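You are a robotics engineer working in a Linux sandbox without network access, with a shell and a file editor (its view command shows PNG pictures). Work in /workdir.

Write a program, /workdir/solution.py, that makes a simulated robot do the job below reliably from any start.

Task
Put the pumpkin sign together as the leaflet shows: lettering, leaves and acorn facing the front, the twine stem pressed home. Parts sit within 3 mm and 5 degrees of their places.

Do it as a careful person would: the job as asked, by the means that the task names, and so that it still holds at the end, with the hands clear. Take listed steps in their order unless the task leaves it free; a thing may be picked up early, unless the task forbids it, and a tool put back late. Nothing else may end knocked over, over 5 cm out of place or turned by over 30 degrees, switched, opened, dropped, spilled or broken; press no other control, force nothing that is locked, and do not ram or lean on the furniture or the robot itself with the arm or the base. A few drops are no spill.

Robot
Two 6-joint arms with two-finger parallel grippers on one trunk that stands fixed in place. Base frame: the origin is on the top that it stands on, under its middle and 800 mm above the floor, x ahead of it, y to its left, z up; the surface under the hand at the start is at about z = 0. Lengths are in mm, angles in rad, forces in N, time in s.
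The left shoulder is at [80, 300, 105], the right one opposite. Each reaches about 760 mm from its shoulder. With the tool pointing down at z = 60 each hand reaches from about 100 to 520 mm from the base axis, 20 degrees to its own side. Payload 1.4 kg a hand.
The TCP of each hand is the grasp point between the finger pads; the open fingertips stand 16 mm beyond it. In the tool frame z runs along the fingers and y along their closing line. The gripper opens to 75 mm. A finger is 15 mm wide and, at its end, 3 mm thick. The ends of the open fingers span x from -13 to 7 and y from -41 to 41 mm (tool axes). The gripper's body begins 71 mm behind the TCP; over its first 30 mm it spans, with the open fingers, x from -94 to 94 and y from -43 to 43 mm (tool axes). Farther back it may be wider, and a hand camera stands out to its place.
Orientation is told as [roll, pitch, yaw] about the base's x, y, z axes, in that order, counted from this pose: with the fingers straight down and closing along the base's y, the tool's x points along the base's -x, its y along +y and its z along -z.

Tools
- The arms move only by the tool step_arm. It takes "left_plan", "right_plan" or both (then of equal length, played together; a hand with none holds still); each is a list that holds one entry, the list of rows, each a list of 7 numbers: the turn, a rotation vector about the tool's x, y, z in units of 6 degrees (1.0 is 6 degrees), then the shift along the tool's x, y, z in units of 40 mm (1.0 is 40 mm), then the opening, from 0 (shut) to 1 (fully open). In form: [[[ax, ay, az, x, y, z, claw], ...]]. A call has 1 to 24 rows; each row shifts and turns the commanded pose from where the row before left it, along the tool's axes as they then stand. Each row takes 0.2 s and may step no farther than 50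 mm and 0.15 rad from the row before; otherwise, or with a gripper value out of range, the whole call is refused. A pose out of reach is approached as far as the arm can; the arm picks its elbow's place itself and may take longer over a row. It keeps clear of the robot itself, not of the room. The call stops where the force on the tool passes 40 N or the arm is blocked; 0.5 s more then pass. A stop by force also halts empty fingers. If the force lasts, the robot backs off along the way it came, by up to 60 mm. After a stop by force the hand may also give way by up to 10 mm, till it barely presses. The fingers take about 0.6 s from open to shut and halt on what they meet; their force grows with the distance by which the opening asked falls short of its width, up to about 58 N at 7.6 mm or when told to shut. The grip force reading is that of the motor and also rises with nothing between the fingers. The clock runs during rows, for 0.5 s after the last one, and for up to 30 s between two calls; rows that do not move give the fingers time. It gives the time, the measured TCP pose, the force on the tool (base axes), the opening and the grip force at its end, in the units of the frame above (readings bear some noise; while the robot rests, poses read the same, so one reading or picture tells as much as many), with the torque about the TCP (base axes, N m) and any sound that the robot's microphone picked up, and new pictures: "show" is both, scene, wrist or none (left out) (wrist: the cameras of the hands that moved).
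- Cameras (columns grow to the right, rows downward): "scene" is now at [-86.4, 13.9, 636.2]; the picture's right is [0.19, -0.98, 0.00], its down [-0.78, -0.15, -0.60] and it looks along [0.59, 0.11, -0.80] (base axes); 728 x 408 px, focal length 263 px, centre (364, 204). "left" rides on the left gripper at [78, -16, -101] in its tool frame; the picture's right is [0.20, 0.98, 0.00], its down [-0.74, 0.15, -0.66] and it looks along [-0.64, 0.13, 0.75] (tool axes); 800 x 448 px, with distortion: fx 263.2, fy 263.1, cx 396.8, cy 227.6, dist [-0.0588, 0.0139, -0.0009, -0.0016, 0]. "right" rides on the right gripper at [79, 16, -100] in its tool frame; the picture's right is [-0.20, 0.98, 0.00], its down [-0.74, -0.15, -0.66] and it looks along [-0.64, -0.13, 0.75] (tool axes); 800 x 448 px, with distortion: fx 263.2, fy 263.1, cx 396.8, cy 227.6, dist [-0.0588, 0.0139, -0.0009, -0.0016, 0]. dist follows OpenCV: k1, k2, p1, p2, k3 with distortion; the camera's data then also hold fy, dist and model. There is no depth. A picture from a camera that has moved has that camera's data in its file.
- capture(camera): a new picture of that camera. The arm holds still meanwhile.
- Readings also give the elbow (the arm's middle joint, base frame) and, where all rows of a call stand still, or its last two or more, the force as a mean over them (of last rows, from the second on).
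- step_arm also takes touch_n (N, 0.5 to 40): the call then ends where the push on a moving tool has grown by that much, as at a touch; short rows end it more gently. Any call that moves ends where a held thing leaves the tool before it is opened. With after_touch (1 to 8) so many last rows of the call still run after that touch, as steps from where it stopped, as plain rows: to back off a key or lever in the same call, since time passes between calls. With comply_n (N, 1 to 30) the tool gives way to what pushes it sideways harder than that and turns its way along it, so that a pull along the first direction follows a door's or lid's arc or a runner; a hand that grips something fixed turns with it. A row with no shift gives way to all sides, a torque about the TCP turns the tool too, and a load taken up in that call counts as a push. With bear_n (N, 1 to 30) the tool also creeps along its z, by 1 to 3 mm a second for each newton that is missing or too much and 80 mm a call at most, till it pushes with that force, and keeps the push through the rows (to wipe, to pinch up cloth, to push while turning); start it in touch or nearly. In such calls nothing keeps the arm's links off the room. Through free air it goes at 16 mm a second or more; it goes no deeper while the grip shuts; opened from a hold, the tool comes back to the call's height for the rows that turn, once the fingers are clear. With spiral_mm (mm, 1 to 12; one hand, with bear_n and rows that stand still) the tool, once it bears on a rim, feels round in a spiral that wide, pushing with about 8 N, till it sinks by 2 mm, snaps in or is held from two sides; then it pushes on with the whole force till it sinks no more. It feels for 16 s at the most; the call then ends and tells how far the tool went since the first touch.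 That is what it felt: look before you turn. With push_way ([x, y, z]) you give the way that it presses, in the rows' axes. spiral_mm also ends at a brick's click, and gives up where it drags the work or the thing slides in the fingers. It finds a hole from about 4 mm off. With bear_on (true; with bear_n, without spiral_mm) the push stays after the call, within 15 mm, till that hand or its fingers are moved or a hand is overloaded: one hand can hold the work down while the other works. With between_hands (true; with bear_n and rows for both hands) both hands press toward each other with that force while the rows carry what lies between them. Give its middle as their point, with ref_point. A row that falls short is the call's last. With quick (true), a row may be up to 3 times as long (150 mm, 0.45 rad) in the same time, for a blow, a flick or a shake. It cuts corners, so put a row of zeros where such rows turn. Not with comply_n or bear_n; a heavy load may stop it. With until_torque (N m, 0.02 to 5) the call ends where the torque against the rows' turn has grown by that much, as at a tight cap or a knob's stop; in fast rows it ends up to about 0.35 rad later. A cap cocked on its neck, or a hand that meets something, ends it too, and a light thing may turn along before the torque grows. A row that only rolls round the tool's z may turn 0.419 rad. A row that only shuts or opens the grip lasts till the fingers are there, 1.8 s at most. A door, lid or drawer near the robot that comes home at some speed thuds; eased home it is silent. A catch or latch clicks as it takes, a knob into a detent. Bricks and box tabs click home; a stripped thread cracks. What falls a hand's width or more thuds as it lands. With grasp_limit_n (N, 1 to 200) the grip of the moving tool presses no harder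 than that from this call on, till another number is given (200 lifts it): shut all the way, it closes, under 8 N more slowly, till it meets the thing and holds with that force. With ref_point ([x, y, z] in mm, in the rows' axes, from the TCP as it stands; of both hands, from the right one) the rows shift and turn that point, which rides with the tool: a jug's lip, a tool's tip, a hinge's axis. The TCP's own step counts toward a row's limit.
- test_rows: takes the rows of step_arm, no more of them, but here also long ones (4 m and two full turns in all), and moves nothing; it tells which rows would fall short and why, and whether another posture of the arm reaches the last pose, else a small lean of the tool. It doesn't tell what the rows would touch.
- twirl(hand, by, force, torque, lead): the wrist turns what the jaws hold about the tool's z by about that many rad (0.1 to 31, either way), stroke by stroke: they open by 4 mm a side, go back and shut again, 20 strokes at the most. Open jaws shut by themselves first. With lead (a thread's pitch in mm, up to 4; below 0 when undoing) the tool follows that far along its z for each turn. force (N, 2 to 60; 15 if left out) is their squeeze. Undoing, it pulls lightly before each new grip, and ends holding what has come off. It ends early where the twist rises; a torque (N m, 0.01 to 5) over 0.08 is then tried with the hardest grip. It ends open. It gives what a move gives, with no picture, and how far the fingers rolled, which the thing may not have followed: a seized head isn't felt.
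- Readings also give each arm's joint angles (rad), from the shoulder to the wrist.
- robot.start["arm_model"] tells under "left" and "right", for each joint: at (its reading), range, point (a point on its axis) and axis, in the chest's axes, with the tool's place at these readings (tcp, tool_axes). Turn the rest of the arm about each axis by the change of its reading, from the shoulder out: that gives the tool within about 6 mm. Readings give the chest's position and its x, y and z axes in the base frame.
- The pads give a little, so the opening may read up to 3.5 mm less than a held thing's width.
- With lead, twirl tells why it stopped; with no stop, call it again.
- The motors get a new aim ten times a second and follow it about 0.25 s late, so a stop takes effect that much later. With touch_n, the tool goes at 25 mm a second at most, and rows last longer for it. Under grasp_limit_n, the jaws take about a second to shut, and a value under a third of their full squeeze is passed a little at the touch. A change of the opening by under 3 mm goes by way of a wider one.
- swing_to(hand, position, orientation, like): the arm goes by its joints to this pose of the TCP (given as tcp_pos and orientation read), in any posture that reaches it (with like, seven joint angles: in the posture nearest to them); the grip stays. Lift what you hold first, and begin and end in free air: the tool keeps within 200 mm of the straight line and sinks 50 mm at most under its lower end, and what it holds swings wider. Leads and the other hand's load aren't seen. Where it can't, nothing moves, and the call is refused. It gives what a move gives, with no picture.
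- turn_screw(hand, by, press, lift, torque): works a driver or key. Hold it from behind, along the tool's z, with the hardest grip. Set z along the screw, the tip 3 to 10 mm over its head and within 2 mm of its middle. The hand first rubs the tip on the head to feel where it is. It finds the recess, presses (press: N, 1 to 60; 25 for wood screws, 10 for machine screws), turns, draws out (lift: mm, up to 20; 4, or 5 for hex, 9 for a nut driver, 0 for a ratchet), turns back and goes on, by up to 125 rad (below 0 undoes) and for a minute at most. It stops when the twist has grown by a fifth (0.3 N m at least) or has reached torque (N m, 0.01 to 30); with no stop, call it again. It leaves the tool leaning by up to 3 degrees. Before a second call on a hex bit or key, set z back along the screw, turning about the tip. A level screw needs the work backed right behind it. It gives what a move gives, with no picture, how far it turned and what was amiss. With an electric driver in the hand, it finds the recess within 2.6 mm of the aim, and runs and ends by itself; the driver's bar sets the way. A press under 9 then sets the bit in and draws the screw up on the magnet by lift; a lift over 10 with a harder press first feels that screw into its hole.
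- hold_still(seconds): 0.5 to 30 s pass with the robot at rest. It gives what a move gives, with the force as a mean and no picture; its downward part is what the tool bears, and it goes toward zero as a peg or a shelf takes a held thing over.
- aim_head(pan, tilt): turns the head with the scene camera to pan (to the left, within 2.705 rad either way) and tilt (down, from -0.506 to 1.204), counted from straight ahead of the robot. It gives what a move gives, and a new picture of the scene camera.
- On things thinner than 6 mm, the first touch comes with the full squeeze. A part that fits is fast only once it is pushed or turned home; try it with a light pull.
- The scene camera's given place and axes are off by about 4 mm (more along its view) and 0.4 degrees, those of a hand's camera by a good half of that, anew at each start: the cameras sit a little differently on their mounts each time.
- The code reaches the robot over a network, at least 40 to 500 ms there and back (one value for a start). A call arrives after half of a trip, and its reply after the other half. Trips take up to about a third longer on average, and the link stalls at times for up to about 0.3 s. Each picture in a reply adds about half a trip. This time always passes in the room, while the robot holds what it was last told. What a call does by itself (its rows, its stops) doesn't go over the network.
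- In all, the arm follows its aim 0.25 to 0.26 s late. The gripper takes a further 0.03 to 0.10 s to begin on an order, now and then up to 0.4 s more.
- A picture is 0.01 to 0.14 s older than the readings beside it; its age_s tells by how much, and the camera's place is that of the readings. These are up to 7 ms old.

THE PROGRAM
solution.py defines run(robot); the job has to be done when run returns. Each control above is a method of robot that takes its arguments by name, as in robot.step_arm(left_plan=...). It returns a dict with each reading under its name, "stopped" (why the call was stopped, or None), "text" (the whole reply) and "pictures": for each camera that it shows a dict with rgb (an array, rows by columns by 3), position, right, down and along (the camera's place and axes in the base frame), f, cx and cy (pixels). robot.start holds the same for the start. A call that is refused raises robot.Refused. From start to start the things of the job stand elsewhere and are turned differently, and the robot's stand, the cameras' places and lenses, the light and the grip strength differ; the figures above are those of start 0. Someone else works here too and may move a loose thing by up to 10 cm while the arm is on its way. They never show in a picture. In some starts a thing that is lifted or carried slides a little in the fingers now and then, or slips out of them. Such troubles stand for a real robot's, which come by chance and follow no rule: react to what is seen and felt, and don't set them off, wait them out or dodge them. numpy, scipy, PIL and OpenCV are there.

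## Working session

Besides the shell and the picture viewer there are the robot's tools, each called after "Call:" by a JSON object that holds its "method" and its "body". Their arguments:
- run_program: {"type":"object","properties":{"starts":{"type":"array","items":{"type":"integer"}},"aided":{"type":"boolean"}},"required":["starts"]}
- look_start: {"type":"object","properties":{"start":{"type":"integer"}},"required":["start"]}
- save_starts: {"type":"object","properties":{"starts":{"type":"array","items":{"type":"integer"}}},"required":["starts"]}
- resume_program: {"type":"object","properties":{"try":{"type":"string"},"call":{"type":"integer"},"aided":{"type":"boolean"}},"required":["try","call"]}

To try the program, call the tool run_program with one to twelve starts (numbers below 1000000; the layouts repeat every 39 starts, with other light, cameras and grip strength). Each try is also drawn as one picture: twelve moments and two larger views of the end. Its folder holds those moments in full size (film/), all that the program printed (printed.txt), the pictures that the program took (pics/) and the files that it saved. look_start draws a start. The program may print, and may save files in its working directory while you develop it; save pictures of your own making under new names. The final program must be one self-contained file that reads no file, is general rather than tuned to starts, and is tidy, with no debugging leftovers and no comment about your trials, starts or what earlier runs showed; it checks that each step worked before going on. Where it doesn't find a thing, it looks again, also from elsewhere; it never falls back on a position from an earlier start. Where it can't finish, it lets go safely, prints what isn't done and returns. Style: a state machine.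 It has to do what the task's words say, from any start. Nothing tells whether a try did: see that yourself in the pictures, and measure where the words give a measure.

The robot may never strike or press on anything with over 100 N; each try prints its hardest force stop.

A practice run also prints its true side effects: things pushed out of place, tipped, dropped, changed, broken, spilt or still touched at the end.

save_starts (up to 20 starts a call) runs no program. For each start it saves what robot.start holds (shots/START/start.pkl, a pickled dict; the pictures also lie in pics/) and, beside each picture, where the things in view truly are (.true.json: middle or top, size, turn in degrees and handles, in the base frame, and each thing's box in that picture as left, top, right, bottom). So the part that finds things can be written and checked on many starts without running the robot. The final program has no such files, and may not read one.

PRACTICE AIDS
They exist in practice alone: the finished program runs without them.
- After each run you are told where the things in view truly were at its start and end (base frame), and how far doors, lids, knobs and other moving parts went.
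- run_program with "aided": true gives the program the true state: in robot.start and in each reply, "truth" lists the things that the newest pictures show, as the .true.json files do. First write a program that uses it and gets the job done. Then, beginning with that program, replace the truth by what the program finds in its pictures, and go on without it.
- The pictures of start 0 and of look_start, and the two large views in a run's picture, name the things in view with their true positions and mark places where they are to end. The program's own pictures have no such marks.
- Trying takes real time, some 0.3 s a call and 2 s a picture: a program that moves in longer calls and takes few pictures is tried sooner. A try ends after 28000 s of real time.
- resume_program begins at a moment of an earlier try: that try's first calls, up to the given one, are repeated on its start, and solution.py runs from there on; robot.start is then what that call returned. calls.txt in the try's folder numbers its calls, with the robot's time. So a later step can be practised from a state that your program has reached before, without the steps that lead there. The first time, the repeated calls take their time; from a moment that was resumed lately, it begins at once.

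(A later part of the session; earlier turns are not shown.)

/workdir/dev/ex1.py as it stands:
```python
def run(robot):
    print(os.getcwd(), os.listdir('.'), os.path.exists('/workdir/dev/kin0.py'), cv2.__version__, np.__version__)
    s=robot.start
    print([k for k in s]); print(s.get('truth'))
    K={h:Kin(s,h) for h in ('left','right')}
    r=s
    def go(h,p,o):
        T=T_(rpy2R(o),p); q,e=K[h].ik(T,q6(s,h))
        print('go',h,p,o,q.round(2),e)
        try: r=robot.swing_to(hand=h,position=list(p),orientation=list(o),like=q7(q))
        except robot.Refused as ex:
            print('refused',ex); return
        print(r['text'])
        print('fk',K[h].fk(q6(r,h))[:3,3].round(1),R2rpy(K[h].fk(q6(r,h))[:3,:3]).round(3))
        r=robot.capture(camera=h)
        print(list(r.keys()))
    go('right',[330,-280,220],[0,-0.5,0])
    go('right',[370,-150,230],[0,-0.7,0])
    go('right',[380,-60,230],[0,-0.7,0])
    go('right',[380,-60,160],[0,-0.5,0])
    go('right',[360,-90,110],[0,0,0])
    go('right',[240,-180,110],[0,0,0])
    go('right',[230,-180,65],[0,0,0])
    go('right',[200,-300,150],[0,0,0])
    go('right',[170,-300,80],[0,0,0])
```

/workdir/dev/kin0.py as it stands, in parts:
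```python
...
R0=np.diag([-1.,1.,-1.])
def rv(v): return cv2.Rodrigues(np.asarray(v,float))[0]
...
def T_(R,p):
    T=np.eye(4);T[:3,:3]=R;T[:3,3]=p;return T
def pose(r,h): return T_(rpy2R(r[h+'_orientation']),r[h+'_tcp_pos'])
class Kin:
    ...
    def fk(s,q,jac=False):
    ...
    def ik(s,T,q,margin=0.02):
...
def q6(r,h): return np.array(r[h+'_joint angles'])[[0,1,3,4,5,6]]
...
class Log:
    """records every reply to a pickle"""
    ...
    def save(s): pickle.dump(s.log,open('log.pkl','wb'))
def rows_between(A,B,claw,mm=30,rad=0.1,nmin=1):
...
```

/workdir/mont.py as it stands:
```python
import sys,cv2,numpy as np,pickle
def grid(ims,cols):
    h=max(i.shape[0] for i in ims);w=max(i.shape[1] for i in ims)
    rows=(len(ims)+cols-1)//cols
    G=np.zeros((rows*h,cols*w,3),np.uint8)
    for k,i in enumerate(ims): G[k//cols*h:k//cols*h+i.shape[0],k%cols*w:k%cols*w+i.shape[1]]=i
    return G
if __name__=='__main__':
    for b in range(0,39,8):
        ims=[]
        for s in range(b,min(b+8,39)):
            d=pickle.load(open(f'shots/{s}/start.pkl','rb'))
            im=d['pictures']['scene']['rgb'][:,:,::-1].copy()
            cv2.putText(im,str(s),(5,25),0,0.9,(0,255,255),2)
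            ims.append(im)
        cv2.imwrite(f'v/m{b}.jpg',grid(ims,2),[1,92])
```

```bash
cd /workdir; d=$(ls -d runs/*|tail -1); grep -v "^left_\|^chest\|^right_" $d/printed.txt | cut -c1-400; head -5 $d/calls.txt
```

```text
s 0.0 [397.2, -295.6, 124.4] [0.007, 0.017, -0.002] [0.009, 0.445, 0.0, 1.283, 1.429, 1.564, 0.009] [0.4, -0.4, -0.4] None
zero 0.8 [397.2, -295.4, 124.4] [0.007, 0.017, 0.0] [0.009, 0.445, 0.0, 1.283, 1.429, 1.564, 0.01] [0.1, 0.3, -0.2] None
zero 1.7 [397.2, -295.4, 124.4] [0.007, 0.017, 0.0] [0.009, 0.445, 0.0, 1.283, 1.429, 1.564, 0.01] [0.5, 1.0, 0.3] None
zero 2.6 [397.2, -295.4, 124.4] [0.007, 0.017, 0.0] [0.009, 0.445, 0.0, 1.283, 1.429, 1.564, 0.01] [-0.6, 0.0, 0.3] None
move 4.2 [301.6, -194.3, 146.0] [0.009, 0.019, 0.002] [0.347, 0.14, 0.0, 1.595, 1.422, 1.557, 0.346] [5.2, 1.5, 2.4] None
t: 4.2
right joints allow a turn about the tool's z of: [1.745, -2.618]
head pan, tilt: [0.187, 0.925]
zero 5.1 [301.5, -194.2, 145.9] [0.009, 0.021, 0.004] [0.347, 0.14, 0.0, 1.595, 1.422, 1.555, 0.344] [2.8, 0.3, 1.8] None
zero 6.0 [301.5, -194.3, 145.9] [0.009, 0.021, 0.004] [0.347, 0.14, 0.0, 1.597, 1.422, 1.555, 0.344] [3.7, 1.0, 0.8] None
y+1 6.9 [301.3, -193.8, 145.9] [0.009, 0.021, 0.002] [0.349, 0.14, 0.0, 1.597, 1.422, 1.555, 0.347] [2.8, 1.0, 0.4] None
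y+1 7.7 [301.1, -193.5, 146.1] [0.009, 0.021, 0.002] [0.349, 0.14, 0.0, 1.597, 1.422, 1.555, 0.349] [2.8, 0.2, 2.2] None
y+1 8.6 [300.9, -193.0, 146.1] [0.009, 0.021, 0.002] [0.351, 0.14, 0.0, 1.597, 1.422, 1.555, 0.351] [2.7, -0.4, 1.7] None
y+1 9.5 [300.4, -191.3, 146.1] [0.009, 0.021, 0.002] [0.356, 0.14, 0.0, 1.597, 1.422, 1.555, 0.354] [1.9, 0.7, 0.7] None
y+1 10.3 [300.2, -190.9, 146.1] [0.009, 0.021, 0.002] [0.358, 0.14, 0.0, 1.597, 1.422, 1.555, 0.356] [3.9, -0.1, 1.6] None
y+1 11.2 [299.5, -189.7, 146.0] [0.009, 0.021, 0.002] [0.363, 0.14, 0.0, 1.597, 1.422, 1.555, 0.361] [-0.3, -1.5, -0.5] None
y+1 12.1 [299.3, -189.2, 146.0] [0.009, 0.021, 0.002] [0.365, 0.14, 0.0, 1.597, 1.422, 1.555, 0.363] [1.2, -0.8, 0.9] None
y+1 13.0 [299.1, -188.3, 146.0] [0.009, 0.021, 0.002] [0.368, 0.14, 0.0, 1.597, 1.422, 1.555, 0.367] [1.8, 0.5, 1.3] None
y-1 13.8 [299.1, -188.5, 146.0] [0.009, 0.021, 0.002] [0.367, 0.14, 0.0, 1.597, 1.422, 1.555, 0.367] [1.7, 0.5, 1.1] None
y-1 14.7 [299.2, -188.8, 146.0] [0.009, 0.021, 0.0] [0.365, 0.14, 0.0, 1.597, 1.422, 1.555, 0.367] [2.0, 0.3, 1.1] None
y-1 15.6 [299.2, -189.2, 145.8] [0.009, 0.021, -0.002] [0.363, 0.14, 0.0, 1.597, 1.422, 1.555, 0.365] [3.2, 0.9, 0.7] None
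y-1 16.4 [299.4, -189.5, 145.8] [0.009, 0.021, -0.002] [0.363, 0.14, 0.0, 1.597, 1.422, 1.555, 0.365] [2.3, 0.9, 0.8] None
y-1 17.3 [299.0, -189.7, 145.6] [0.007, 0.023, -0.003] [0.363, 0.138, 0.0, 1.6, 1.422, 1.555, 0.365] [3.1, 1.6, 0.9] None
y-1 18.1 [298.6, -191.1, 145.4] [0.007, 0.023, -0.003] [0.36, 0.136, 0.0, 1.602, 1.422, 1.555, 0.363] [3.2, 1.1, 2.5] None
y-1 19.0 [299.0, -192.2, 145.4] [0.007, 0.025, -0.003] [0.356, 0.136, 0.0, 1.602, 1.422, 1.555, 0.36] [2.0, 1.7, 0.8] None
y-1 19.9 [299.3, -193.3, 145.6] [0.007, 0.025, -0.003] [0.353, 0.136, 0.0, 1.602, 1.422, 1.555, 0.356] [3.0, 1.4, 1.5] None
y-1 20.8 [298.5, -194.3, 145.6] [0.007, 0.025, -0.003] [0.351, 0.133, 0.0, 1.606, 1.422, 1.555, 0.353] [1.0, 0.2, -0.2] None
y-1 21.6 [298.2, -195.6, 145.6] [0.007, 0.025, -0.003] [0.346, 0.129, 0.0, 1.611, 1.421, 1.557, 0.349] [2.6, 2.3, 1.7] None
z+1 22.5 [298.2, -195.6, 145.6] [0.007, 0.025, -0.003] [0.346, 0.129, 0.0, 1.611, 1.422, 1.557, 0.349] [3.0, 1.9, 1.6] None
z+1 23.4 [297.8, -195.9, 144.9] [0.007, 0.026, -0.004] [0.346, 0.129, 0.0, 1.614, 1.421, 1.557, 0.349] [2.8, 2.9, 2.5] None
z+1 24.3 [297.9, -196.1, 143.2] [0.007, 0.026, -0.004] [0.344, 0.129, 0.0, 1.62, 1.415, 1.557, 0.347] [2.5, 2.7, 1.4] None
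z+1 25.1 [297.2, -196.1, 141.1] [0.005, 0.028, -0.003] [0.346, 0.127, 0.0, 1.63, 1.407, 1.557, 0.349] [3.7, 2.0, 1.6] None
z+1 26.0 [297.2, -196.2, 141.0] [0.005, 0.028, -0.003] [0.346, 0.127, 0.0, 1.63, 1.408, 1.557, 0.347] [3.4, 1.7, 2.2] None
z+1 26.9 [297.5, -196.1, 140.5] [0.005, 0.028, -0.003] [0.346, 0.127, 0.0, 1.634, 1.403, 1.557, 0.347] [3.3, 0.2, 1.2] None
z+1 27.7 [298.0, -196.0, 139.7] [0.007, 0.026, -0.003] [0.344, 0.127, 0.0, 1.637, 1.4, 1.557, 0.347] [3.6, 2.2, 1.6] None
z+1 28.6 [298.1, -195.9, 139.7] [0.007, 0.024, -0.004] [0.344, 0.127, 0.0, 1.637, 1.398, 1.557, 0.347] [3.5, 1.4, 1.1] None
z-1 29.5 [298.1, -195.9, 139.7] [0.007, 0.024, -0.004] [0.344, 0.127, 0.0, 1.637, 1.398, 1.557, 0.347] [2.5, 1.2, 1.5] None
z-1 30.4 [297.9, -196.1, 139.8] [0.007, 0.026, -0.004] [0.344, 0.127, 0.0, 1.637, 1.4, 1.557, 0.347] [3.4, 2.7, 2.0] None
z-1 31.2 [297.8, -196.1, 139.8] [0.007, 0.026, -0.004] [0.344, 0.127, 0.0, 1.637, 1.4, 1.557, 0.347] [1.3, 0.6, -0.1] None
z-1 32.1 [297.8, -196.4, 140.0] [0.005, 0.026, -0.004] [0.344, 0.127, 0.0, 1.637, 1.401, 1.557, 0.347] [1.3, 1.2, -1.1] None
z-1 33.0 [297.5, -196.7, 139.9] [0.005, 0.028, -0.004] [0.344, 0.127, 0.0, 1.635, 1.403, 1.557, 0.346] [-0.1, -0.3, -0.4] None
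z-1 33.9 [297.0, -197.0, 140.3] [0.005, 0.03, -0.004] [0.344, 0.127, 0.0, 1.635, 1.407, 1.557, 0.346] [-0.7, 0.7, -1.1] None
z-1 34.7 [297.1, -196.9, 140.9] [0.005, 0.028, -0.004] [0.344, 0.127, 0.0, 1.632, 1.407, 1.557, 0.346] [-1.1, 0.0, -2.8] None
z-1 35.6 [296.8, -197.1, 142.3] [0.005, 0.03, -0.004] [0.344, 0.127, 0.0, 1.627, 1.414, 1.557, 0.346] [-0.4, 0.7, -1.6] None
z-1 36.5 [297.2, -197.0, 144.1] [0.005, 0.028, -0.004] [0.342, 0.127, 0.0, 1.62, 1.419, 1.557, 0.346] [-0.7, 0.2, -1.9] None
z-1 37.3 [296.7, -197.2, 144.6] [0.005, 0.03, -0.004] [0.342, 0.127, 0.0, 1.618, 1.422, 1.557, 0.346] [-0.1, 0.4, -2.0] None
x+1 38.2 [296.1, -196.8, 144.8] [0.005, 0.032, -0.002] [0.344, 0.127, 0.0, 1.618, 1.424, 1.557, 0.347] [0.2, 0.2, -2.5] None
x+1 39.1 [296.1, -196.6, 145.3] [0.005, 0.028, -0.002] [0.346, 0.124, 0.0, 1.618, 1.424, 1.557, 0.347] [2.2, 0.1, -0.2] None
x+1 40.0 [296.0, -196.9, 146.4] [0.007, 0.023, -0.002] [0.344, 0.119, 0.0, 1.618, 1.422, 1.557, 0.346] [2.9, 0.9, 1.8] None
x+1 40.9 [295.7, -197.1, 147.1] [0.009, 0.021, -0.002] [0.344, 0.115, 0.0, 1.618, 1.424, 1.557, 0.346] [1.2, 0.0, -1.0] None
x+1 41.7 [295.4, -196.5, 147.5] [0.009, 0.019, 0.0] [0.347, 0.113, 0.0, 1.62, 1.424, 1.557, 0.347] [3.2, 1.0, 0.8] None
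x+1 42.6 [293.8, -197.3, 147.4] [0.009, 0.021, 0.0] [0.346, 0.108, 0.0, 1.627, 1.422, 1.557, 0.347] [3.6, 1.7, 2.1] None
x+1 43.5 [292.4, -197.1, 147.4] [0.007, 0.023, 0.0] [0.347, 0.106, 0.0, 1.63, 1.424, 1.557, 0.347] [3.0, -0.2, 0.3] None
x+1 44.3 [292.5, -197.3, 147.9] [0.009, 0.019, 0.0] [0.347, 0.103, 0.0, 1.63, 1.424, 1.557, 0.347] [3.3, 1.0, 1.0] None
x-1 45.2 [292.6, -197.3, 147.9] [0.009, 0.019, 0.0] [0.347, 0.103, 0.0, 1.63, 1.424, 1.557, 0.347] [3.1, 1.2, 0.3] None
x-1 46.0 [292.6, -197.4, 147.8] [0.009, 0.019, 0.0] [0.347, 0.103, 0.0, 1.63, 1.424, 1.557, 0.347] [1.1, 0.9, 0.0] None
x-1 46.9 [292.6, -197.5, 147.8] [0.009, 0.019, 0.0] [0.347, 0.103, 0.0, 1.63, 1.424, 1.557, 0.347] [0.1, 0.5, -1.0] None
x-1 47.8 [292.8, -197.6, 147.8] [0.009, 0.019, 0.0] [0.346, 0.103, 0.0, 1.63, 1.424, 1.557, 0.347] [-0.1, 0.2, -0.6] None
x-1 48.7 [292.9, -197.5, 148.0] [0.009, 0.019, 0.0] [0.346, 0.103, 0.0, 1.63, 1.424, 1.557, 0.347] [-3.3, -1.3, -3.0] None
x-1 49.5 [294.2, -197.2, 148.6] [0.01, 0.016, -0.002] [0.346, 0.105, 0.0, 1.623, 1.424, 1.557, 0.347] [-3.6, -2.3, -1.8] None
x-1 50.4 [294.5, -197.1, 148.3] [0.01, 0.016, -0.002] [0.346, 0.106, 0.0, 1.623, 1.424, 1.557, 0.347] [-3.6, -1.3, -2.4] None
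x-1 51.3 [296.1, -197.3, 149.4] [0.01, 0.014, -0.003] [0.344, 0.112, 0.0, 1.614, 1.426, 1.557, 0.346] [-2.9, -0.8, -1.5] None
x-1 52.1 [296.9, -197.0, 148.1] [0.009, 0.017, -0.003] [0.342, 0.119, 0.0, 1.613, 1.426, 1.557, 0.346] [-4.2, -0.1, -2.6] None
x-1 53.0 [297.4, -196.5, 148.7] [0.01, 0.016, -0.003] [0.342, 0.117, 0.0, 1.609, 1.426, 1.557, 0.346] [-2.5, -0.8, -1.8] None
rot+shift 53.9 [263.1, -196.6, 148.4] [-0.089, 0.017, -0.002] [0.442, 0.033, 0.0, 1.703, 1.457, 1.644, 0.445] [5.0, 1.5, 2.7] None
{'stopped': None, 'text': 'right hand would fall short: row 1 (row 1: joint 4 at its end (1 is at the shoulder); short by 183.0 mm and 0.0 rad; no clear posture reaches the last pose from here)', 'right hand would fall short': 'row 1 (row 1: joint 4 at its end (1 is at the shoulder); short by 183.0 mm and 0.0 rad; no clear posture reaches the last pose from here)', 'pictures': {}}
1 0.8 s step_arm
2 1.7 s step_arm
3 2.6 s step_arm
4 4.2 s step_arm
5 5.1 s step_arm
```

```bash
cd /workdir; cat >> dev/kin0.py <<'E'
def cam_T(p): return T_(Rot.from_matrix(np.c_[p['right'],p['down'],p['along']]).as_matrix(),p['position'])
def inv(T): return T_(T[:3,:3].T,-T[:3,:3].T@T[:3,3])
def app(T,P): return P@T[:3,:3].T+T[:3,3]
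def grip_pts():
    P=[]
    for z in np.arange(16,-71,-12):
        w=10+(16-z)*0.35
        for x in (-w,0,w):
            for y in (-44,44): P.append([x,y,z])
    for z in (-70,-100,-130,-170):
        for x in (-50,0,50)+((75,100) if z in(-100,-130) else ()):
            for y in (-48,0,48): P.append([x,y,z])
    return np.array(P,float)
GP=grip_pts()
def truth_boxes(things):
    B=[]
    for t in things:
        if 'size' not in t: continue
        c=np.array(t['centre']);s=np.array(t['size'])
        if t['tilt']>5: s=np.array([90,90,50.])
        if t['name']=='sign leaflet':
            B.append((T_(rv([0,0,np.radians(t['yaw'])])@rv([-0.42,0,0]),c+[-25,0,0]),np.array([210,25,150.]))); continue
        B.append((T_(rv([0,0,np.radians(t['yaw'])]),c),s/2))
    return B
def clearance(P,B):
    d=P[:,2].min()
    for T,hs in B:
        q=np.abs(app(inv(T),P))-hs
        d=min(d,(np.linalg.norm(np.maximum(q,0),axis=1)+np.minimum(q.max(1),0)).min())
    return d
class Arm:
    def __init__(s,robot,h,B):
        s.r=robot;s.h=h;s.K=Kin(robot.start,h);s.cmd=pose(robot.start,h);s.last=robot.start;s.B=B
        s.X=inv(s.cmd)@cam_T(robot.start['pictures'][h]); s.claw=1; s.q=q6(robot.start,h); s.q0=s.q.copy()
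    def clear(s,q):
        T,J,P=s.K.fk(q,True)
        A=np.vstack([np.linspace(P[1],P[2],6)[2:],np.linspace(P[2],P[3],6),P[4:6]])
        return min(clearance(app(T,GP),s.B),clearance(A,s.B)-45)
    def path_ok(s,qa,qb,m): return all(s.clear(qa+(qb-qa)*t)>m for t in np.linspace(0.05,1,12))
    def moveq(s,q,show='wrist'):
        n=int(np.ceil(np.abs(q-s.q).max()/0.07))+1; rows=[]
        for i in range(1,n+1):
            T=s.K.fk(s.q+(q-s.q)*i/n); rows+=rows_between(s.cmd,T,s.claw,45,0.14); s.cmd=T
        s.q=q
        while rows:
            s.last=s.r.step_arm(**{s.h+'_plan':[rows[:24]]}); rows=rows[24:]
            if s.last['stopped']: print('STOP',s.last['stopped']); raise RuntimeError
        if show:
            s.r.hold_still(seconds=0.5)
            return s.r.capture(camera=s.h)
    def go(s,T,show='wrist',m=14):
        q,e=s.K.ik(T,s.q0,0.06)
        if e>0.5 or s.clear(q)<m: return None
        if s.path_ok(s.q,q,m-3): return s.moveq(q,show) or True
        up=[]
        for qq in (s.q,q):
            u=qq.copy(); u[2]-=0.35; up.append(u)
        if s.path_ok(s.q,up[0],m-5) and s.path_ok(up[0],up[1],m) and s.path_ok(up[1],q,m-5):
            s.moveq(up[0],None);s.moveq(up[1],None); return s.moveq(q,show) or True
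    def view(s,target,rng,dist,tilt=(0,1.2)):
        """a random view with the target near the fingertips' middle"""
        base=s.K.pt[0]; az0=np.arctan2(target[1]-base[1],target[0]-base[0])
        for _ in range(300):
            R=rv([0,0,az0+rng.uniform(-1.6,1.6)])@rv([0,-rng.uniform(*tilt),0])@R0@rv([0,0,rng.uniform(-1.9,1.9)*(rng.random()<0.6)])
            px=[(rng.uniform(-0.5,0.5),rng.uniform(-0.5,-0.25)),(rng.choice([-0.85,0.9]),rng.uniform(-0.4,0.1))][int(rng.random()<0.25)]
            v=np.r_[px,1]; v*=rng.uniform(*dist)/np.linalg.norm(v)
            T=T_(R,target-R@app(s.X,v))
            if s.go(T): return True
        print('no view')
E
cat > dev/ex3.py <<'E'
import json
def run(robot):
    robot=Log(robot); s=robot.start
    things={json.dumps(t['centre']):t for t in s['truth']}
    th={t['name']:np.array(t['centre']) for t in s['truth']}
    B=truth_boxes(things.values())+[(T_(np.eye(3),[0,0,0]),np.array([170,50,700.])-[130,0,0]),(T_(np.eye(3),[800,0,0]),np.array([100,2000,700.]))]
    if 'sign leaflet' not in th: B+=truth_boxes([dict(name='sign leaflet',centre=[th['pumpkin-shaped sign board'][0]+240,th['pumpkin-shaped sign board'][1]-225,133],size=[420,193,265],yaw=-90,tilt=0)])
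    L=Arm(robot,'left',B);Rr=Arm(robot,'right',B)
    rng=np.random.default_rng(1)
    try:
        ql=L.q.copy(); ql[2]-=0.4; L.moveq(ql,None)
        ql=np.array([-0.3,-0.5,1.5,1.2,1.57,0]); L.moveq(ql,None)
        for n,k,d in (('acorn spray',12,(140,200)),('leaf spray',14,(130,200)),('twine stem',6,(150,220)),('slotted sign foot',8,(200,330)),('sign trimmings board',4,(230,330))):
            for i in range(k): Rr.view(th[n],rng,d)
        q=Rr.q.copy(); q[2]-=0.4; Rr.moveq(q,None)
        Rr.moveq(np.array([-0.3,-0.5,1.5,1.2,1.57,0]),None)
        for n,k,d,off in (('pumpkin-shaped sign board',16,(210,320),0),('pumpkin-shaped sign board',6,(150,200),75),('slotted sign foot',6,(200,330),0)):
            for i in range(k): L.view(th[n]+[0,0,off],rng,d,(0,1.5))
    finally: robot.save()
E
cat dev/kin0.py dev/ex3.py > solution.py
```

```text
(no output)
```

Call:
{"method": "run_program", "body": {"starts": [0], "aided": true}}

```text
start 0: the program crashed; ended at 133 s after 78 calls; force stops 1, the hardest at 45 N; side effects: none; picture: runs/006_start0/film.png
truly, at the start (base frame, mm): slotted sign foot middle [329.0, -88.0, 16.0], turned 90.0 degrees; pumpkin-shaped sign board middle [287.0, 144.0, 87.0], turned -72.0 degrees; acorn spray middle [206.0, -184.0, 13.0], turned 64.0 degrees; leaf spray middle [236.0, -309.0, 51.0], turned -108.0 degrees; twine stem middle [358.0, -292.0, 39.0], turned -18.0 degrees; mini pumpkin middle [280.0, 395.0, 36.0], turned -5.0 degrees; sign trimmings board middle [293.0, -328.0, 13.0], turned -108.0 degrees; mini pumpkin middle [217.0, 380.0, 36.0], turned 118.0 degrees; mini pumpkin middle [427.0, 380.0, 36.0], turned -47.0 degrees; tall foam gourd middle [270.0, 467.0, 75.0], turned -76.0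 degrees; sign rest middle [287.0, 145.0, 14.0], turned -72.0 degrees; wooden crate middle [250.0, 460.0, 55.0], turned 0.0 degrees; mini pumpkin middle [490.0, 395.0, 36.0], turned 141.0 degrees; wooden crate middle [460.0, 460.0, 55.0], turned 0.0 degrees; fabric maple leaf middle [352.0, -502.0, 0.0], its own corners [[369.0, -542.0, 0.0], [373.0, -464.0, 0.0], [329.0, -458.0, 0.0], [324.0, -543.0, 0.0]], 100% lying open; sign leaflet middle [538.0, -82.0, 133.0], turned -90.0 degrees
truly, at the end (base frame, mm): slotted sign foot middle [329.0, -88.0, 16.0], turned 90.0 degrees; pumpkin-shaped sign board middle [287.0, 144.0, 87.0], turned -72.0 degrees; acorn spray middle [206.0, -184.0, 13.0], turned 64.0 degrees; leaf spray middle [256.0, -302.0, 51.0], turned -94.0 degrees; twine stem middle [375.0, -289.0, 39.0], turned -20.0 degrees; fabric maple leaf middle [215.0, -513.0, 0.0], its own corners [[256.0, -499.0, 0.0], [178.0, -489.0, 0.0], [169.0, -533.0, 0.0], [254.0, -544.0, 0.0]], 100% lying open; fabric maple leaf middle [282.0, -601.0, 0.0], its own corners [[284.0, -645.0, 0.0], [316.0, -572.0, 0.0], [276.0, -551.0, 0.0], [242.0, -630.0, 0.0]], 100% lying open; fabric maple leaf middle [209.0, -708.0, 0.0], its own corners [[252.0, -709.0, 0.0], [183.0, -672.0, 0.0], [159.0, -710.0, 0.0], [235.0, -750.0, 0.0]], 100% lying open; fabric maple leaf middle [352.0, -502.0, 0.0], its own corners [[369.0, -542.0, 0.0], [373.0, -464.0, 0.0], [329.0, -458.0, 0.0], [324.0, -543.0, 0.0]], 100% lying open; sign trimmings board middle [310.0, -323.0, 13.0], turned -110.0 degrees; fabric maple leaf middle [397.0, -637.0, 0.0], its own corners [[402.0, -681.0, 0.0], [429.0, -607.0, 0.0], [388.0, -588.0, 0.0], [358.0, -668.0, 0.0]], 100% lying open; tall foam gourd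 middle [270.0, 467.0, 75.0], turned -76.0 degrees; mini pumpkin middle [280.0, 395.0, 36.0], turned -5.0 degrees; wooden crate middle [250.0, 460.0, 55.0], turned 0.0 degrees; mini pumpkin middle [217.0, 380.0, 36.0], turned 118.0 degrees; fabric maple leaf middle [467.0, -535.0, 0.0], its own corners [[488.0, -574.0, 0.0], [485.0, -495.0, 0.0], [440.0, -494.0, 0.0], [443.0, -579.0, 0.0]], 100% lying open
STOP stopped in row 7 (right hand): the force on the tool passed its limit at 45 N (the readings are from after the stop); the commanded pose is now the measured one
Traceback (most recent call last):
  File "solution.py", line 137, in run
    for i in range(k): Rr.view(th[n],rng,d)
                       ~~~~~~~^^^^^^^^^^^^^
  File "solution.py", line 122, in view
    if s.go(T): return True
       ~~~~^^^
  File "solution.py", line 113, in go
    s.moveq(up[0],None);s.moveq(up[1],None); return s.moveq(q,show) or True
                                                    ~~~~~~~^^^^^^^^
  File "solution.py", line 101, in moveq
    if s.last['stopped']: print('STOP',s.last['stopped']); raise RuntimeError
                                                           ^^^^^^^^^^^^^^^^^^
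RuntimeError
```

```bash
cd /workdir; python3 - <<'E'
import pickle,cv2,sys
sys.path.insert(0,'/workdir')
from mont import grid
L=pickle.load(open('runs/006_start0/log.pkl','rb'))
ims=[]
for i,(n,k,r) in enumerate(L):
    if n=='capture':
        im=r['pictures']['right']['rgb'][::-1,::-1,::-1]
        im=cv2.resize(im,None,fx=.4,fy=.4,interpolation=cv2.INTER_AREA); cv2.putText(im,str(i),(3,18),0,0.6,(0,255,255),2); ims.append(im)
cv2.imwrite('v/a.jpg',grid(ims,5),[1,90])
print(L[-1][2]['text'][:900])
E
```

```text
t: 132.5
left_tcp_pos: [285.4, 370.8, 342.4]
left_orientation: [0.002, -0.937, 0.305]
left_wrist_force: [0.8, -1.2, -0.9]
left_wrist_torque: [0.04, 0.01, 0.02]
left_width: 75.1
left_grip_force: 0.1
left_joint angles: [-0.304, -0.494, 0.0, 1.494, 1.204, 1.573, 0.0]
left_elbow: [-40.0, 269.0, 337.9]
right_tcp_pos: [109.1, -525.1, 24.6]
right_orientation: [-0.045, -0.632, -3.112]
right_wrist_force: [0.3, 1.4, 1.0]
right_wrist_torque: [-0.07, 0.07, -0.05]
right_width: 75.1
right_grip_force: 0.0
right_joint angles: [-1.119, 0.133, 0.0, 2.138, 1.208, 2.119, 2.103]
right_elbow: [83.9, -349.0, 367.1]
right joints allow a turn about the tool's z of: [0.0, -4.363]
chest position: [-0.0, 0.2, 105.1]
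chest axes: [[1.0, 0.0002, 0.0], [-0.0002, 1.0, 0.0], [0.0, 0.0, 1.0]]
head pan, tilt: [0.187, 0.925]
stops so far: 1, the hardest at 45 N
stopped in row 7 (right hand): the force on the tool passed its
```

View /workdir/v/a.jpg

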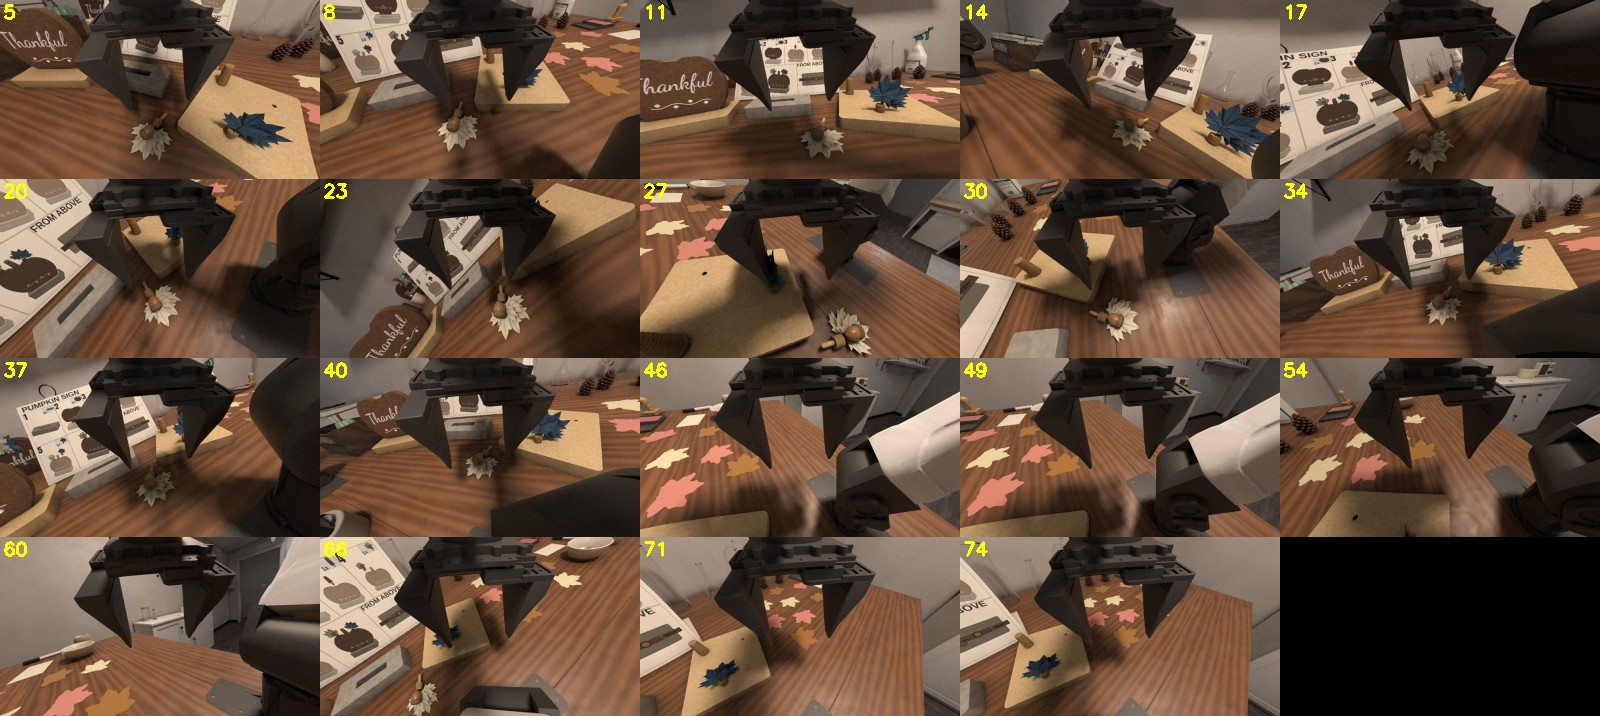

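View /workdir/runs/006_start0/film.png

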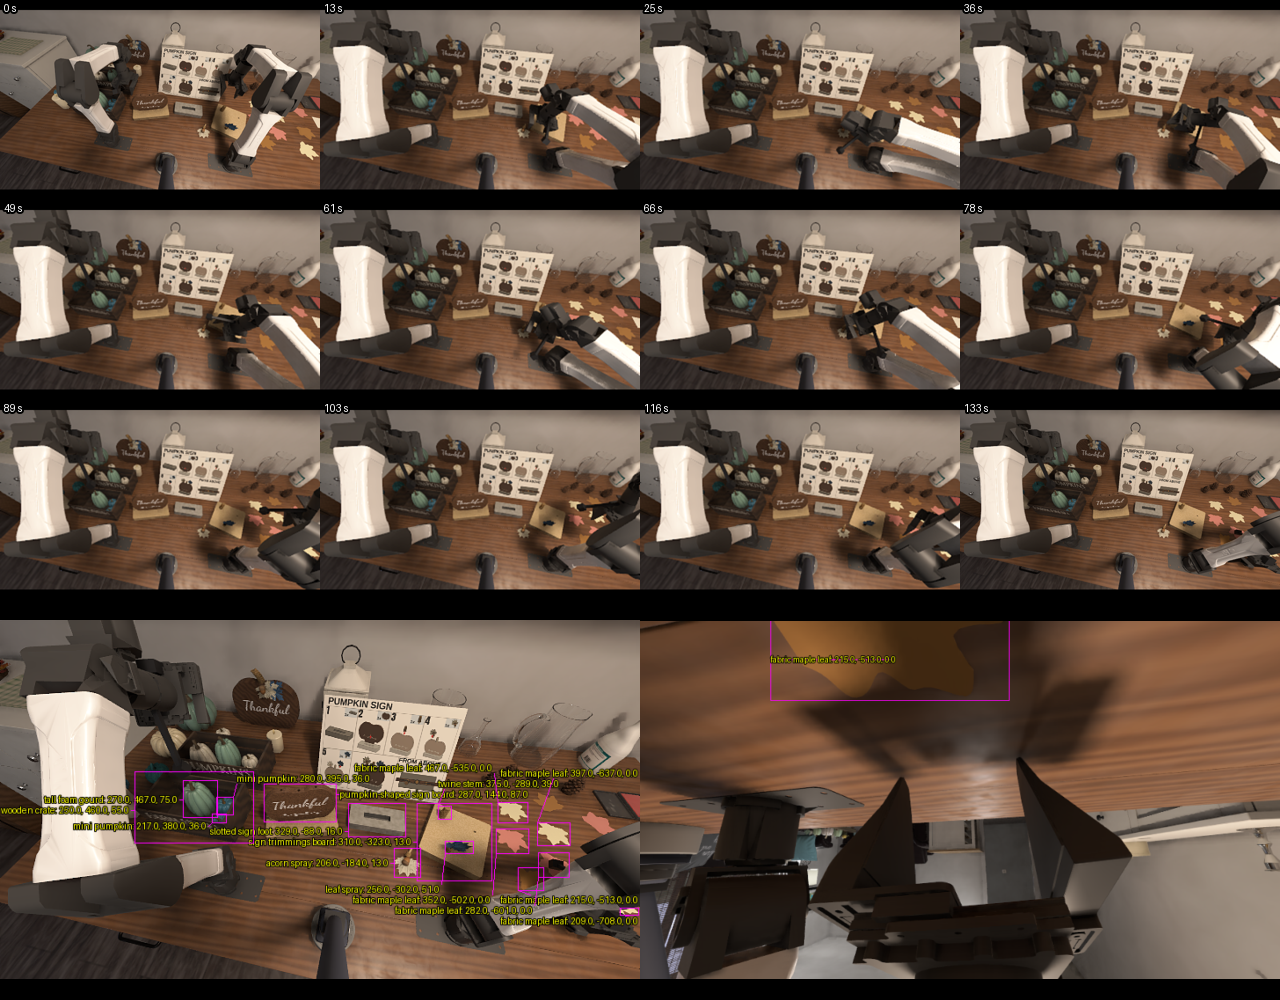

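```bash
cd /workdir; python3 - <<'E'
import pickle
L=pickle.load(open('runs/006_start0/log.pkl','rb'))
for i,(n,k,r) in enumerate(L):
    if n=='step_arm' and i<58:
        ex=[l for l in r['text'].split('\n') if not l.startswith(('left_','right_','chest','head','t:','truth','right joints','left joints'))]
        if ex: print(i,r['right_tcp_pos'],r['right_joint angles'],[e[:420] for e in ex], [k for k in r if not k.startswith(('left_','right_','chest','head'))])
E
```

```text
12 [158.2, -165.5, 85.0] [1.318, -0.634, 0.0, 2.456, 0.981, 2.065, 0.466] ["right hand out of reach, approached as far as the arm can: row 8 (row 8: the arm would meet the robot's body; short by 4.0 mm and 0.087 rad)"] ['stopped', 'text', 't', 'right hand out of reach, approached as far as the arm can', "right joints allow a turn about the tool's z of", 'truth', 'pictures']
21 [207.3, -209.2, 85.1] [-0.183, -0.6, 0.0, 2.571, 0.904, 0.803, 0.026] ["right hand out of reach, approached as far as the arm can: row 15 (row 15: the arm would meet the robot's body; short by 3.0 mm and 0.07 rad)"] ['stopped', 'text', 't', 'right hand out of reach, approached as far as the arm can', "right joints allow a turn about the tool's z of", 'truth', 'pictures']
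32 [177.8, -211.4, 93.0] [0.37, -0.806, 0.0, 2.473, 1.026, 1.354, 0.096] ["right hand out of reach, approached as far as the arm can: row 3 (row 3: the arm would meet the robot's body; short by 2.0 mm and 0.07 rad)"] ['stopped', 'text', 't', 'right hand out of reach, approached as far as the arm can', "right joints allow a turn about the tool's z of", 'truth', 'pictures']
35 [168.9, -203.3, 80.6] [0.744, -0.899, 0.0, 2.543, 1.049, 1.801, 0.977] ["right hand out of reach, approached as far as the arm can: row 9 (row 9: the arm would meet the robot's body; short by 2.0 mm and 0.087 rad)"] ['stopped', 'text', 't', 'right hand out of reach, approached as far as the arm can', "right joints allow a turn about the tool's z of", 'truth', 'pictures']
38 [156.9, -214.0, 85.9] [0.499, -0.616, 0.0, 2.4, 1.148, 1.407, 0.049] ["right hand out of reach, approached as far as the arm can: row 11 (row 11: the arm would meet the robot's body; short by 2.0 mm and 0.087 rad)"] ['stopped', 'text', 't', 'right hand out of reach, approached as far as the arm can', "right joints allow a turn about the tool's z of", 'truth', 'pictures']
42 [175.0, -336.2, 172.8] [-0.45, -0.592, 0.0, 2.026, 1.525, 1.646, 0.744] ['right hand out of reach, approached as far as the arm can: row 18 (row 18: joint 4 at its end (1 is at the shoulder); short by 3.0 mm and 0.052 rad)'] ['stopped', 'text', 't', 'right hand out of reach, approached as far as the arm can', "right joints allow a turn about the tool's z of", 'truth', 'pictures']
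44 [133.0, -373.2, 130.7] [-0.763, -0.583, 0.0, 2.194, 1.531, 1.82, 1.138] ["right hand out of reach, approached as far as the arm can: row 4 (row 4: the arm would meet the robot's body; short by 4.0 mm and 0.017 rad)"] ['stopped', 'text', 't', 'right hand out of reach, approached as far as the arm can', "right joints allow a turn about the tool's z of", 'truth', 'pictures']
47 [132.6, -373.2, 130.6] [-0.764, -0.583, 0.0, 2.194, 1.531, 1.82, 1.131] ["right hand out of reach, approached as far as the arm can: row 1 (row 1: the arm would meet the robot's body; short by 5.0 mm and 0.052 rad)"] ['stopped', 'text', 't', 'right hand out of reach, approached as far as the arm can', "right joints allow a turn about the tool's z of", 'truth', 'pictures']
51 [174.1, -457.3, 206.9] [-0.702, -0.311, 0.0, 1.761, 1.524, 2.056, 0.925] ['right hand out of reach, approached as far as the arm can: row 1 (row 1: joint 4 at its end (1 is at the shoulder); short by 7.0 mm and 0.035 rad)'] ['stopped', 'text', 't', 'right hand out of reach, approached as far as the arm can', "right joints allow a turn about the tool's z of", 'truth', 'pictures']
56 [173.1, -460.4, 203.0] [-0.726, -0.298, 0.0, 1.765, 1.527, 2.056, 1.0] ['right hand out of reach, approached as far as the arm can: row 3 (row 3: joint 4 at its end (1 is at the shoulder); short by 1.0 mm and 0.052 rad)'] ['stopped', 'text', 't', 'right hand out of reach, approached as far as the arm can', "right joints allow a turn about the tool's z of", 'truth', 'pictures']
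```

```bash
cd /workdir; python3 - <<'E'
import pickle,numpy as np
exec(open('dev/kin0.py').read())
L=pickle.load(open('runs/006_start0/log.pkl','rb'))
K=Kin(L[0][2],'right')
def segd(p,a,b):
    t=np.clip((p-a)@(b-a)/((b-a)@(b-a)),0,1); return np.linalg.norm(p-a-t*(b-a))
for i in (12,21,32,35,38,44,47):
    q=q6(L[i][2],'right');T,J,P=K.fk(q,True)
    c=app(T,np.array([85,16,-108.]))
    print(i,c.round(),'base',segd(c,np.array([60,-300,0.]),np.array([60,-300,105.])).round(),'upper',segd(c,P[1],P[2]).round(), 'sh',np.linalg.norm(c-P[1]).round())
E
python3 - <<'E'
s=open('/workdir/dev/kin0.py').read()
s=s.replace("        return min(clearance(app(T,GP),s.B),clearance(A,s.B)-45)","""        c=app(T,np.array([85,16,-108.])); U=np.vstack([np.linspace(P[1],P[2],8),P[0]])
        return min(clearance(app(T,GP),s.B),clearance(A,s.B)-45,np.linalg.norm(U-c,axis=1).min()-85)""")
s=s.replace("""            if s.last['stopped']: print(""","""            if 'out of reach' in s.last['text']:
                print('short',s.last['text'][s.last['text'].find('out of reach'):][:200]); s.cmd=pose(s.last,s.h); s.q=q6(s.last,s.h); return
            if s.last['stopped']: print(""")
s=s.replace("        if show:\n","        if np.linalg.norm(pose(s.last,s.h)[:3,3]-s.cmd[:3,3])>9: print('resync',pose(s.last,s.h)[:3,3]-s.cmd[:3,3]); s.cmd=pose(s.last,s.h); s.q=q6(s.last,s.h)\n        if show:\n")
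s=s.replace("s.K.ik(T,s.q0,0.06)","s.K.ik(T,s.q0,0.1)").replace("u=qq.copy(); u[2]-=0.35;","u=qq.copy(); u[2]-=0.35; u[3]=min(u[3],1.4);")
open('/workdir/dev/kin0.py','w').write(s)
s=open('/workdir/dev/ex3.py').read()
s=s.replace("(('acorn spray',12,(140,200))","(('acorn spray',6,(130,170))").replace("default_rng(1)","default_rng(2)")
open('/workdir/dev/ex3.py','w').write(s)
E
cat dev/kin0.py dev/ex3.py > solution.py
```

```text
12 [  42. -226.  129.] base 80.0 upper 64.0 sh 64.0
21 [  92. -251.  150.] base 74.0 upper 61.0 sh 71.0
32 [  63. -256.  157.] base 68.0 upper 54.0 sh 65.0
35 [  49. -174.  144.] base 132.0 upper 121.0 sh 121.0
38 [  63. -262.  176.] base 80.0 upper 52.0 sh 77.0
44 [ 192. -280.  215.] base 173.0 upper 154.0 sh 164.0
47 [ 191. -280.  215.] base 172.0 upper 153.0 sh 164.0
```

Call:
{"method": "run_program", "body": {"starts": [0], "aided": true}}

```text
start 0: the program ran to its end; ended at 568 s after 282 calls; force stops 0; side effects: none; picture: runs/007_start0/film.png
truly, at the start (base frame, mm): slotted sign foot middle [329.0, -88.0, 16.0], turned 90.0 degrees; pumpkin-shaped sign board middle [287.0, 144.0, 87.0], turned -72.0 degrees; acorn spray middle [206.0, -184.0, 13.0], turned 64.0 degrees; leaf spray middle [236.0, -309.0, 51.0], turned -108.0 degrees; twine stem middle [358.0, -292.0, 39.0], turned -18.0 degrees; mini pumpkin middle [280.0, 395.0, 36.0], turned -5.0 degrees; sign trimmings board middle [293.0, -328.0, 13.0], turned -108.0 degrees; mini pumpkin middle [217.0, 380.0, 36.0], turned 118.0 degrees; mini pumpkin middle [427.0, 380.0, 36.0], turned -47.0 degrees; tall foam gourd middle [270.0, 467.0, 75.0], turned -76.0 degrees; sign rest middle [287.0, 145.0, 14.0], turned -72.0 degrees; wooden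 crate middle [250.0, 460.0, 55.0], turned 0.0 degrees; mini pumpkin middle [490.0, 395.0, 36.0], turned 141.0 degrees; wooden crate middle [460.0, 460.0, 55.0], turned 0.0 degrees; fabric maple leaf middle [352.0, -502.0, 0.0], its own corners [[369.0, -542.0, 0.0], [373.0, -464.0, 0.0], [329.0, -458.0, 0.0], [324.0, -543.0, 0.0]], 100% lying open; sign leaflet middle [538.0, -82.0, 133.0], turned -90.0 degrees
truly, at the end (base frame, mm): slotted sign foot middle [329.0, -88.0, 16.0], turned 90.0 degrees; pumpkin-shaped sign board middle [287.0, 144.0, 87.0], turned -72.0 degrees; acorn spray middle [206.0, -184.0, 13.0], turned 64.0 degrees; leaf spray middle [236.0, -309.0, 51.0], turned -108.0 degrees; twine stem middle [358.0, -292.0, 39.0], turned -18.0 degrees; sign rest middle [287.0, 145.0, 14.0], turned -72.0 degrees; sign leaflet middle [538.0, -82.0, 133.0], turned -90.0 degrees; sign trimmings board middle [293.0, -328.0, 13.0], turned -108.0 degrees; fabric maple leaf middle [352.0, -502.0, 0.0], its own corners [[369.0, -542.0, 0.0], [373.0, -464.0, 0.0], [329.0, -458.0, 0.0], [324.0, -543.0, 0.0]], 100% lying open; fabric maple leaf middle [215.0, -513.0, 0.0], its own corners [[256.0, -499.0, 0.0], [178.0, -489.0, 0.0], [169.0, -533.0, 0.0], [254.0, -544.0, 0.0]], 100% lying open; fabric maple leaf middle [282.0, -601.0, 0.0], its own corners [[284.0, -645.0, 0.0], [316.0, -572.0, 0.0], [276.0, -551.0, 0.0], [242.0, -630.0, 0.0]], 100% lying open; fabric maple leaf middle [467.0, -535.0, 0.0], its own corners [[488.0, -574.0, 0.0], [485.0, -495.0, 0.0], [440.0, -494.0, 0.0], [443.0, -579.0, 0.0]], 100% lying open; mini pumpkin middle [217.0, 380.0, 36.0], turned 118.0 degrees; mini pumpkin middle [280.0, 395.0, 36.0], turned -5.0 degrees; large pine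 cone middle [575.0, -484.0, 31.0], turned 0.0 degrees; fabric maple leaf middle [397.0, -637.0, 0.0], its own corners [[402.0, -681.0, 0.0], [429.0, -607.0, 0.0], [388.0, -588.0, 0.0], [358.0, -668.0, 0.0]], 100% lying open
truly, parts that move: lantern door turns from 0 (shut) to 120 (open) degrees: 0 at the start, 0 to 0 on the way, 0 at the end
resync [-1.02853668 -2.21844764 -9.33403831]
resync [ 4.04986908 -3.4381384   9.37966743]
```

```bash
cd /workdir; cat > sheet.py <<'E'
import pickle,cv2,sys
from mont import grid
L=pickle.load(open(sys.argv[1]+'/log.pkl','rb'))
sc=float(sys.argv[2]) if len(sys.argv)>2 else .25
lo,hi=(int(sys.argv[3]),int(sys.argv[4])) if len(sys.argv)>3 else (0,9999)
ims=[]
for i,(n,k,r) in enumerate(L):
    if not lo<=i<=hi: continue
    for c,p in r.get('pictures',{}).items():
        im=p['rgb'][:,:,::-1]
        if c!='scene': im=im[::-1,::-1]
        im=cv2.resize(im,None,fx=sc,fy=sc,interpolation=cv2.INTER_AREA); cv2.putText(im,str(i)+c[0],(3,14),0,0.5,(0,255,255),1); ims.append(im)
cv2.imwrite('v/a.jpg',grid(ims,int(2/sc)),[1,90])
E
python3 sheet.py runs/007_start0
```

```text
(no output)
```

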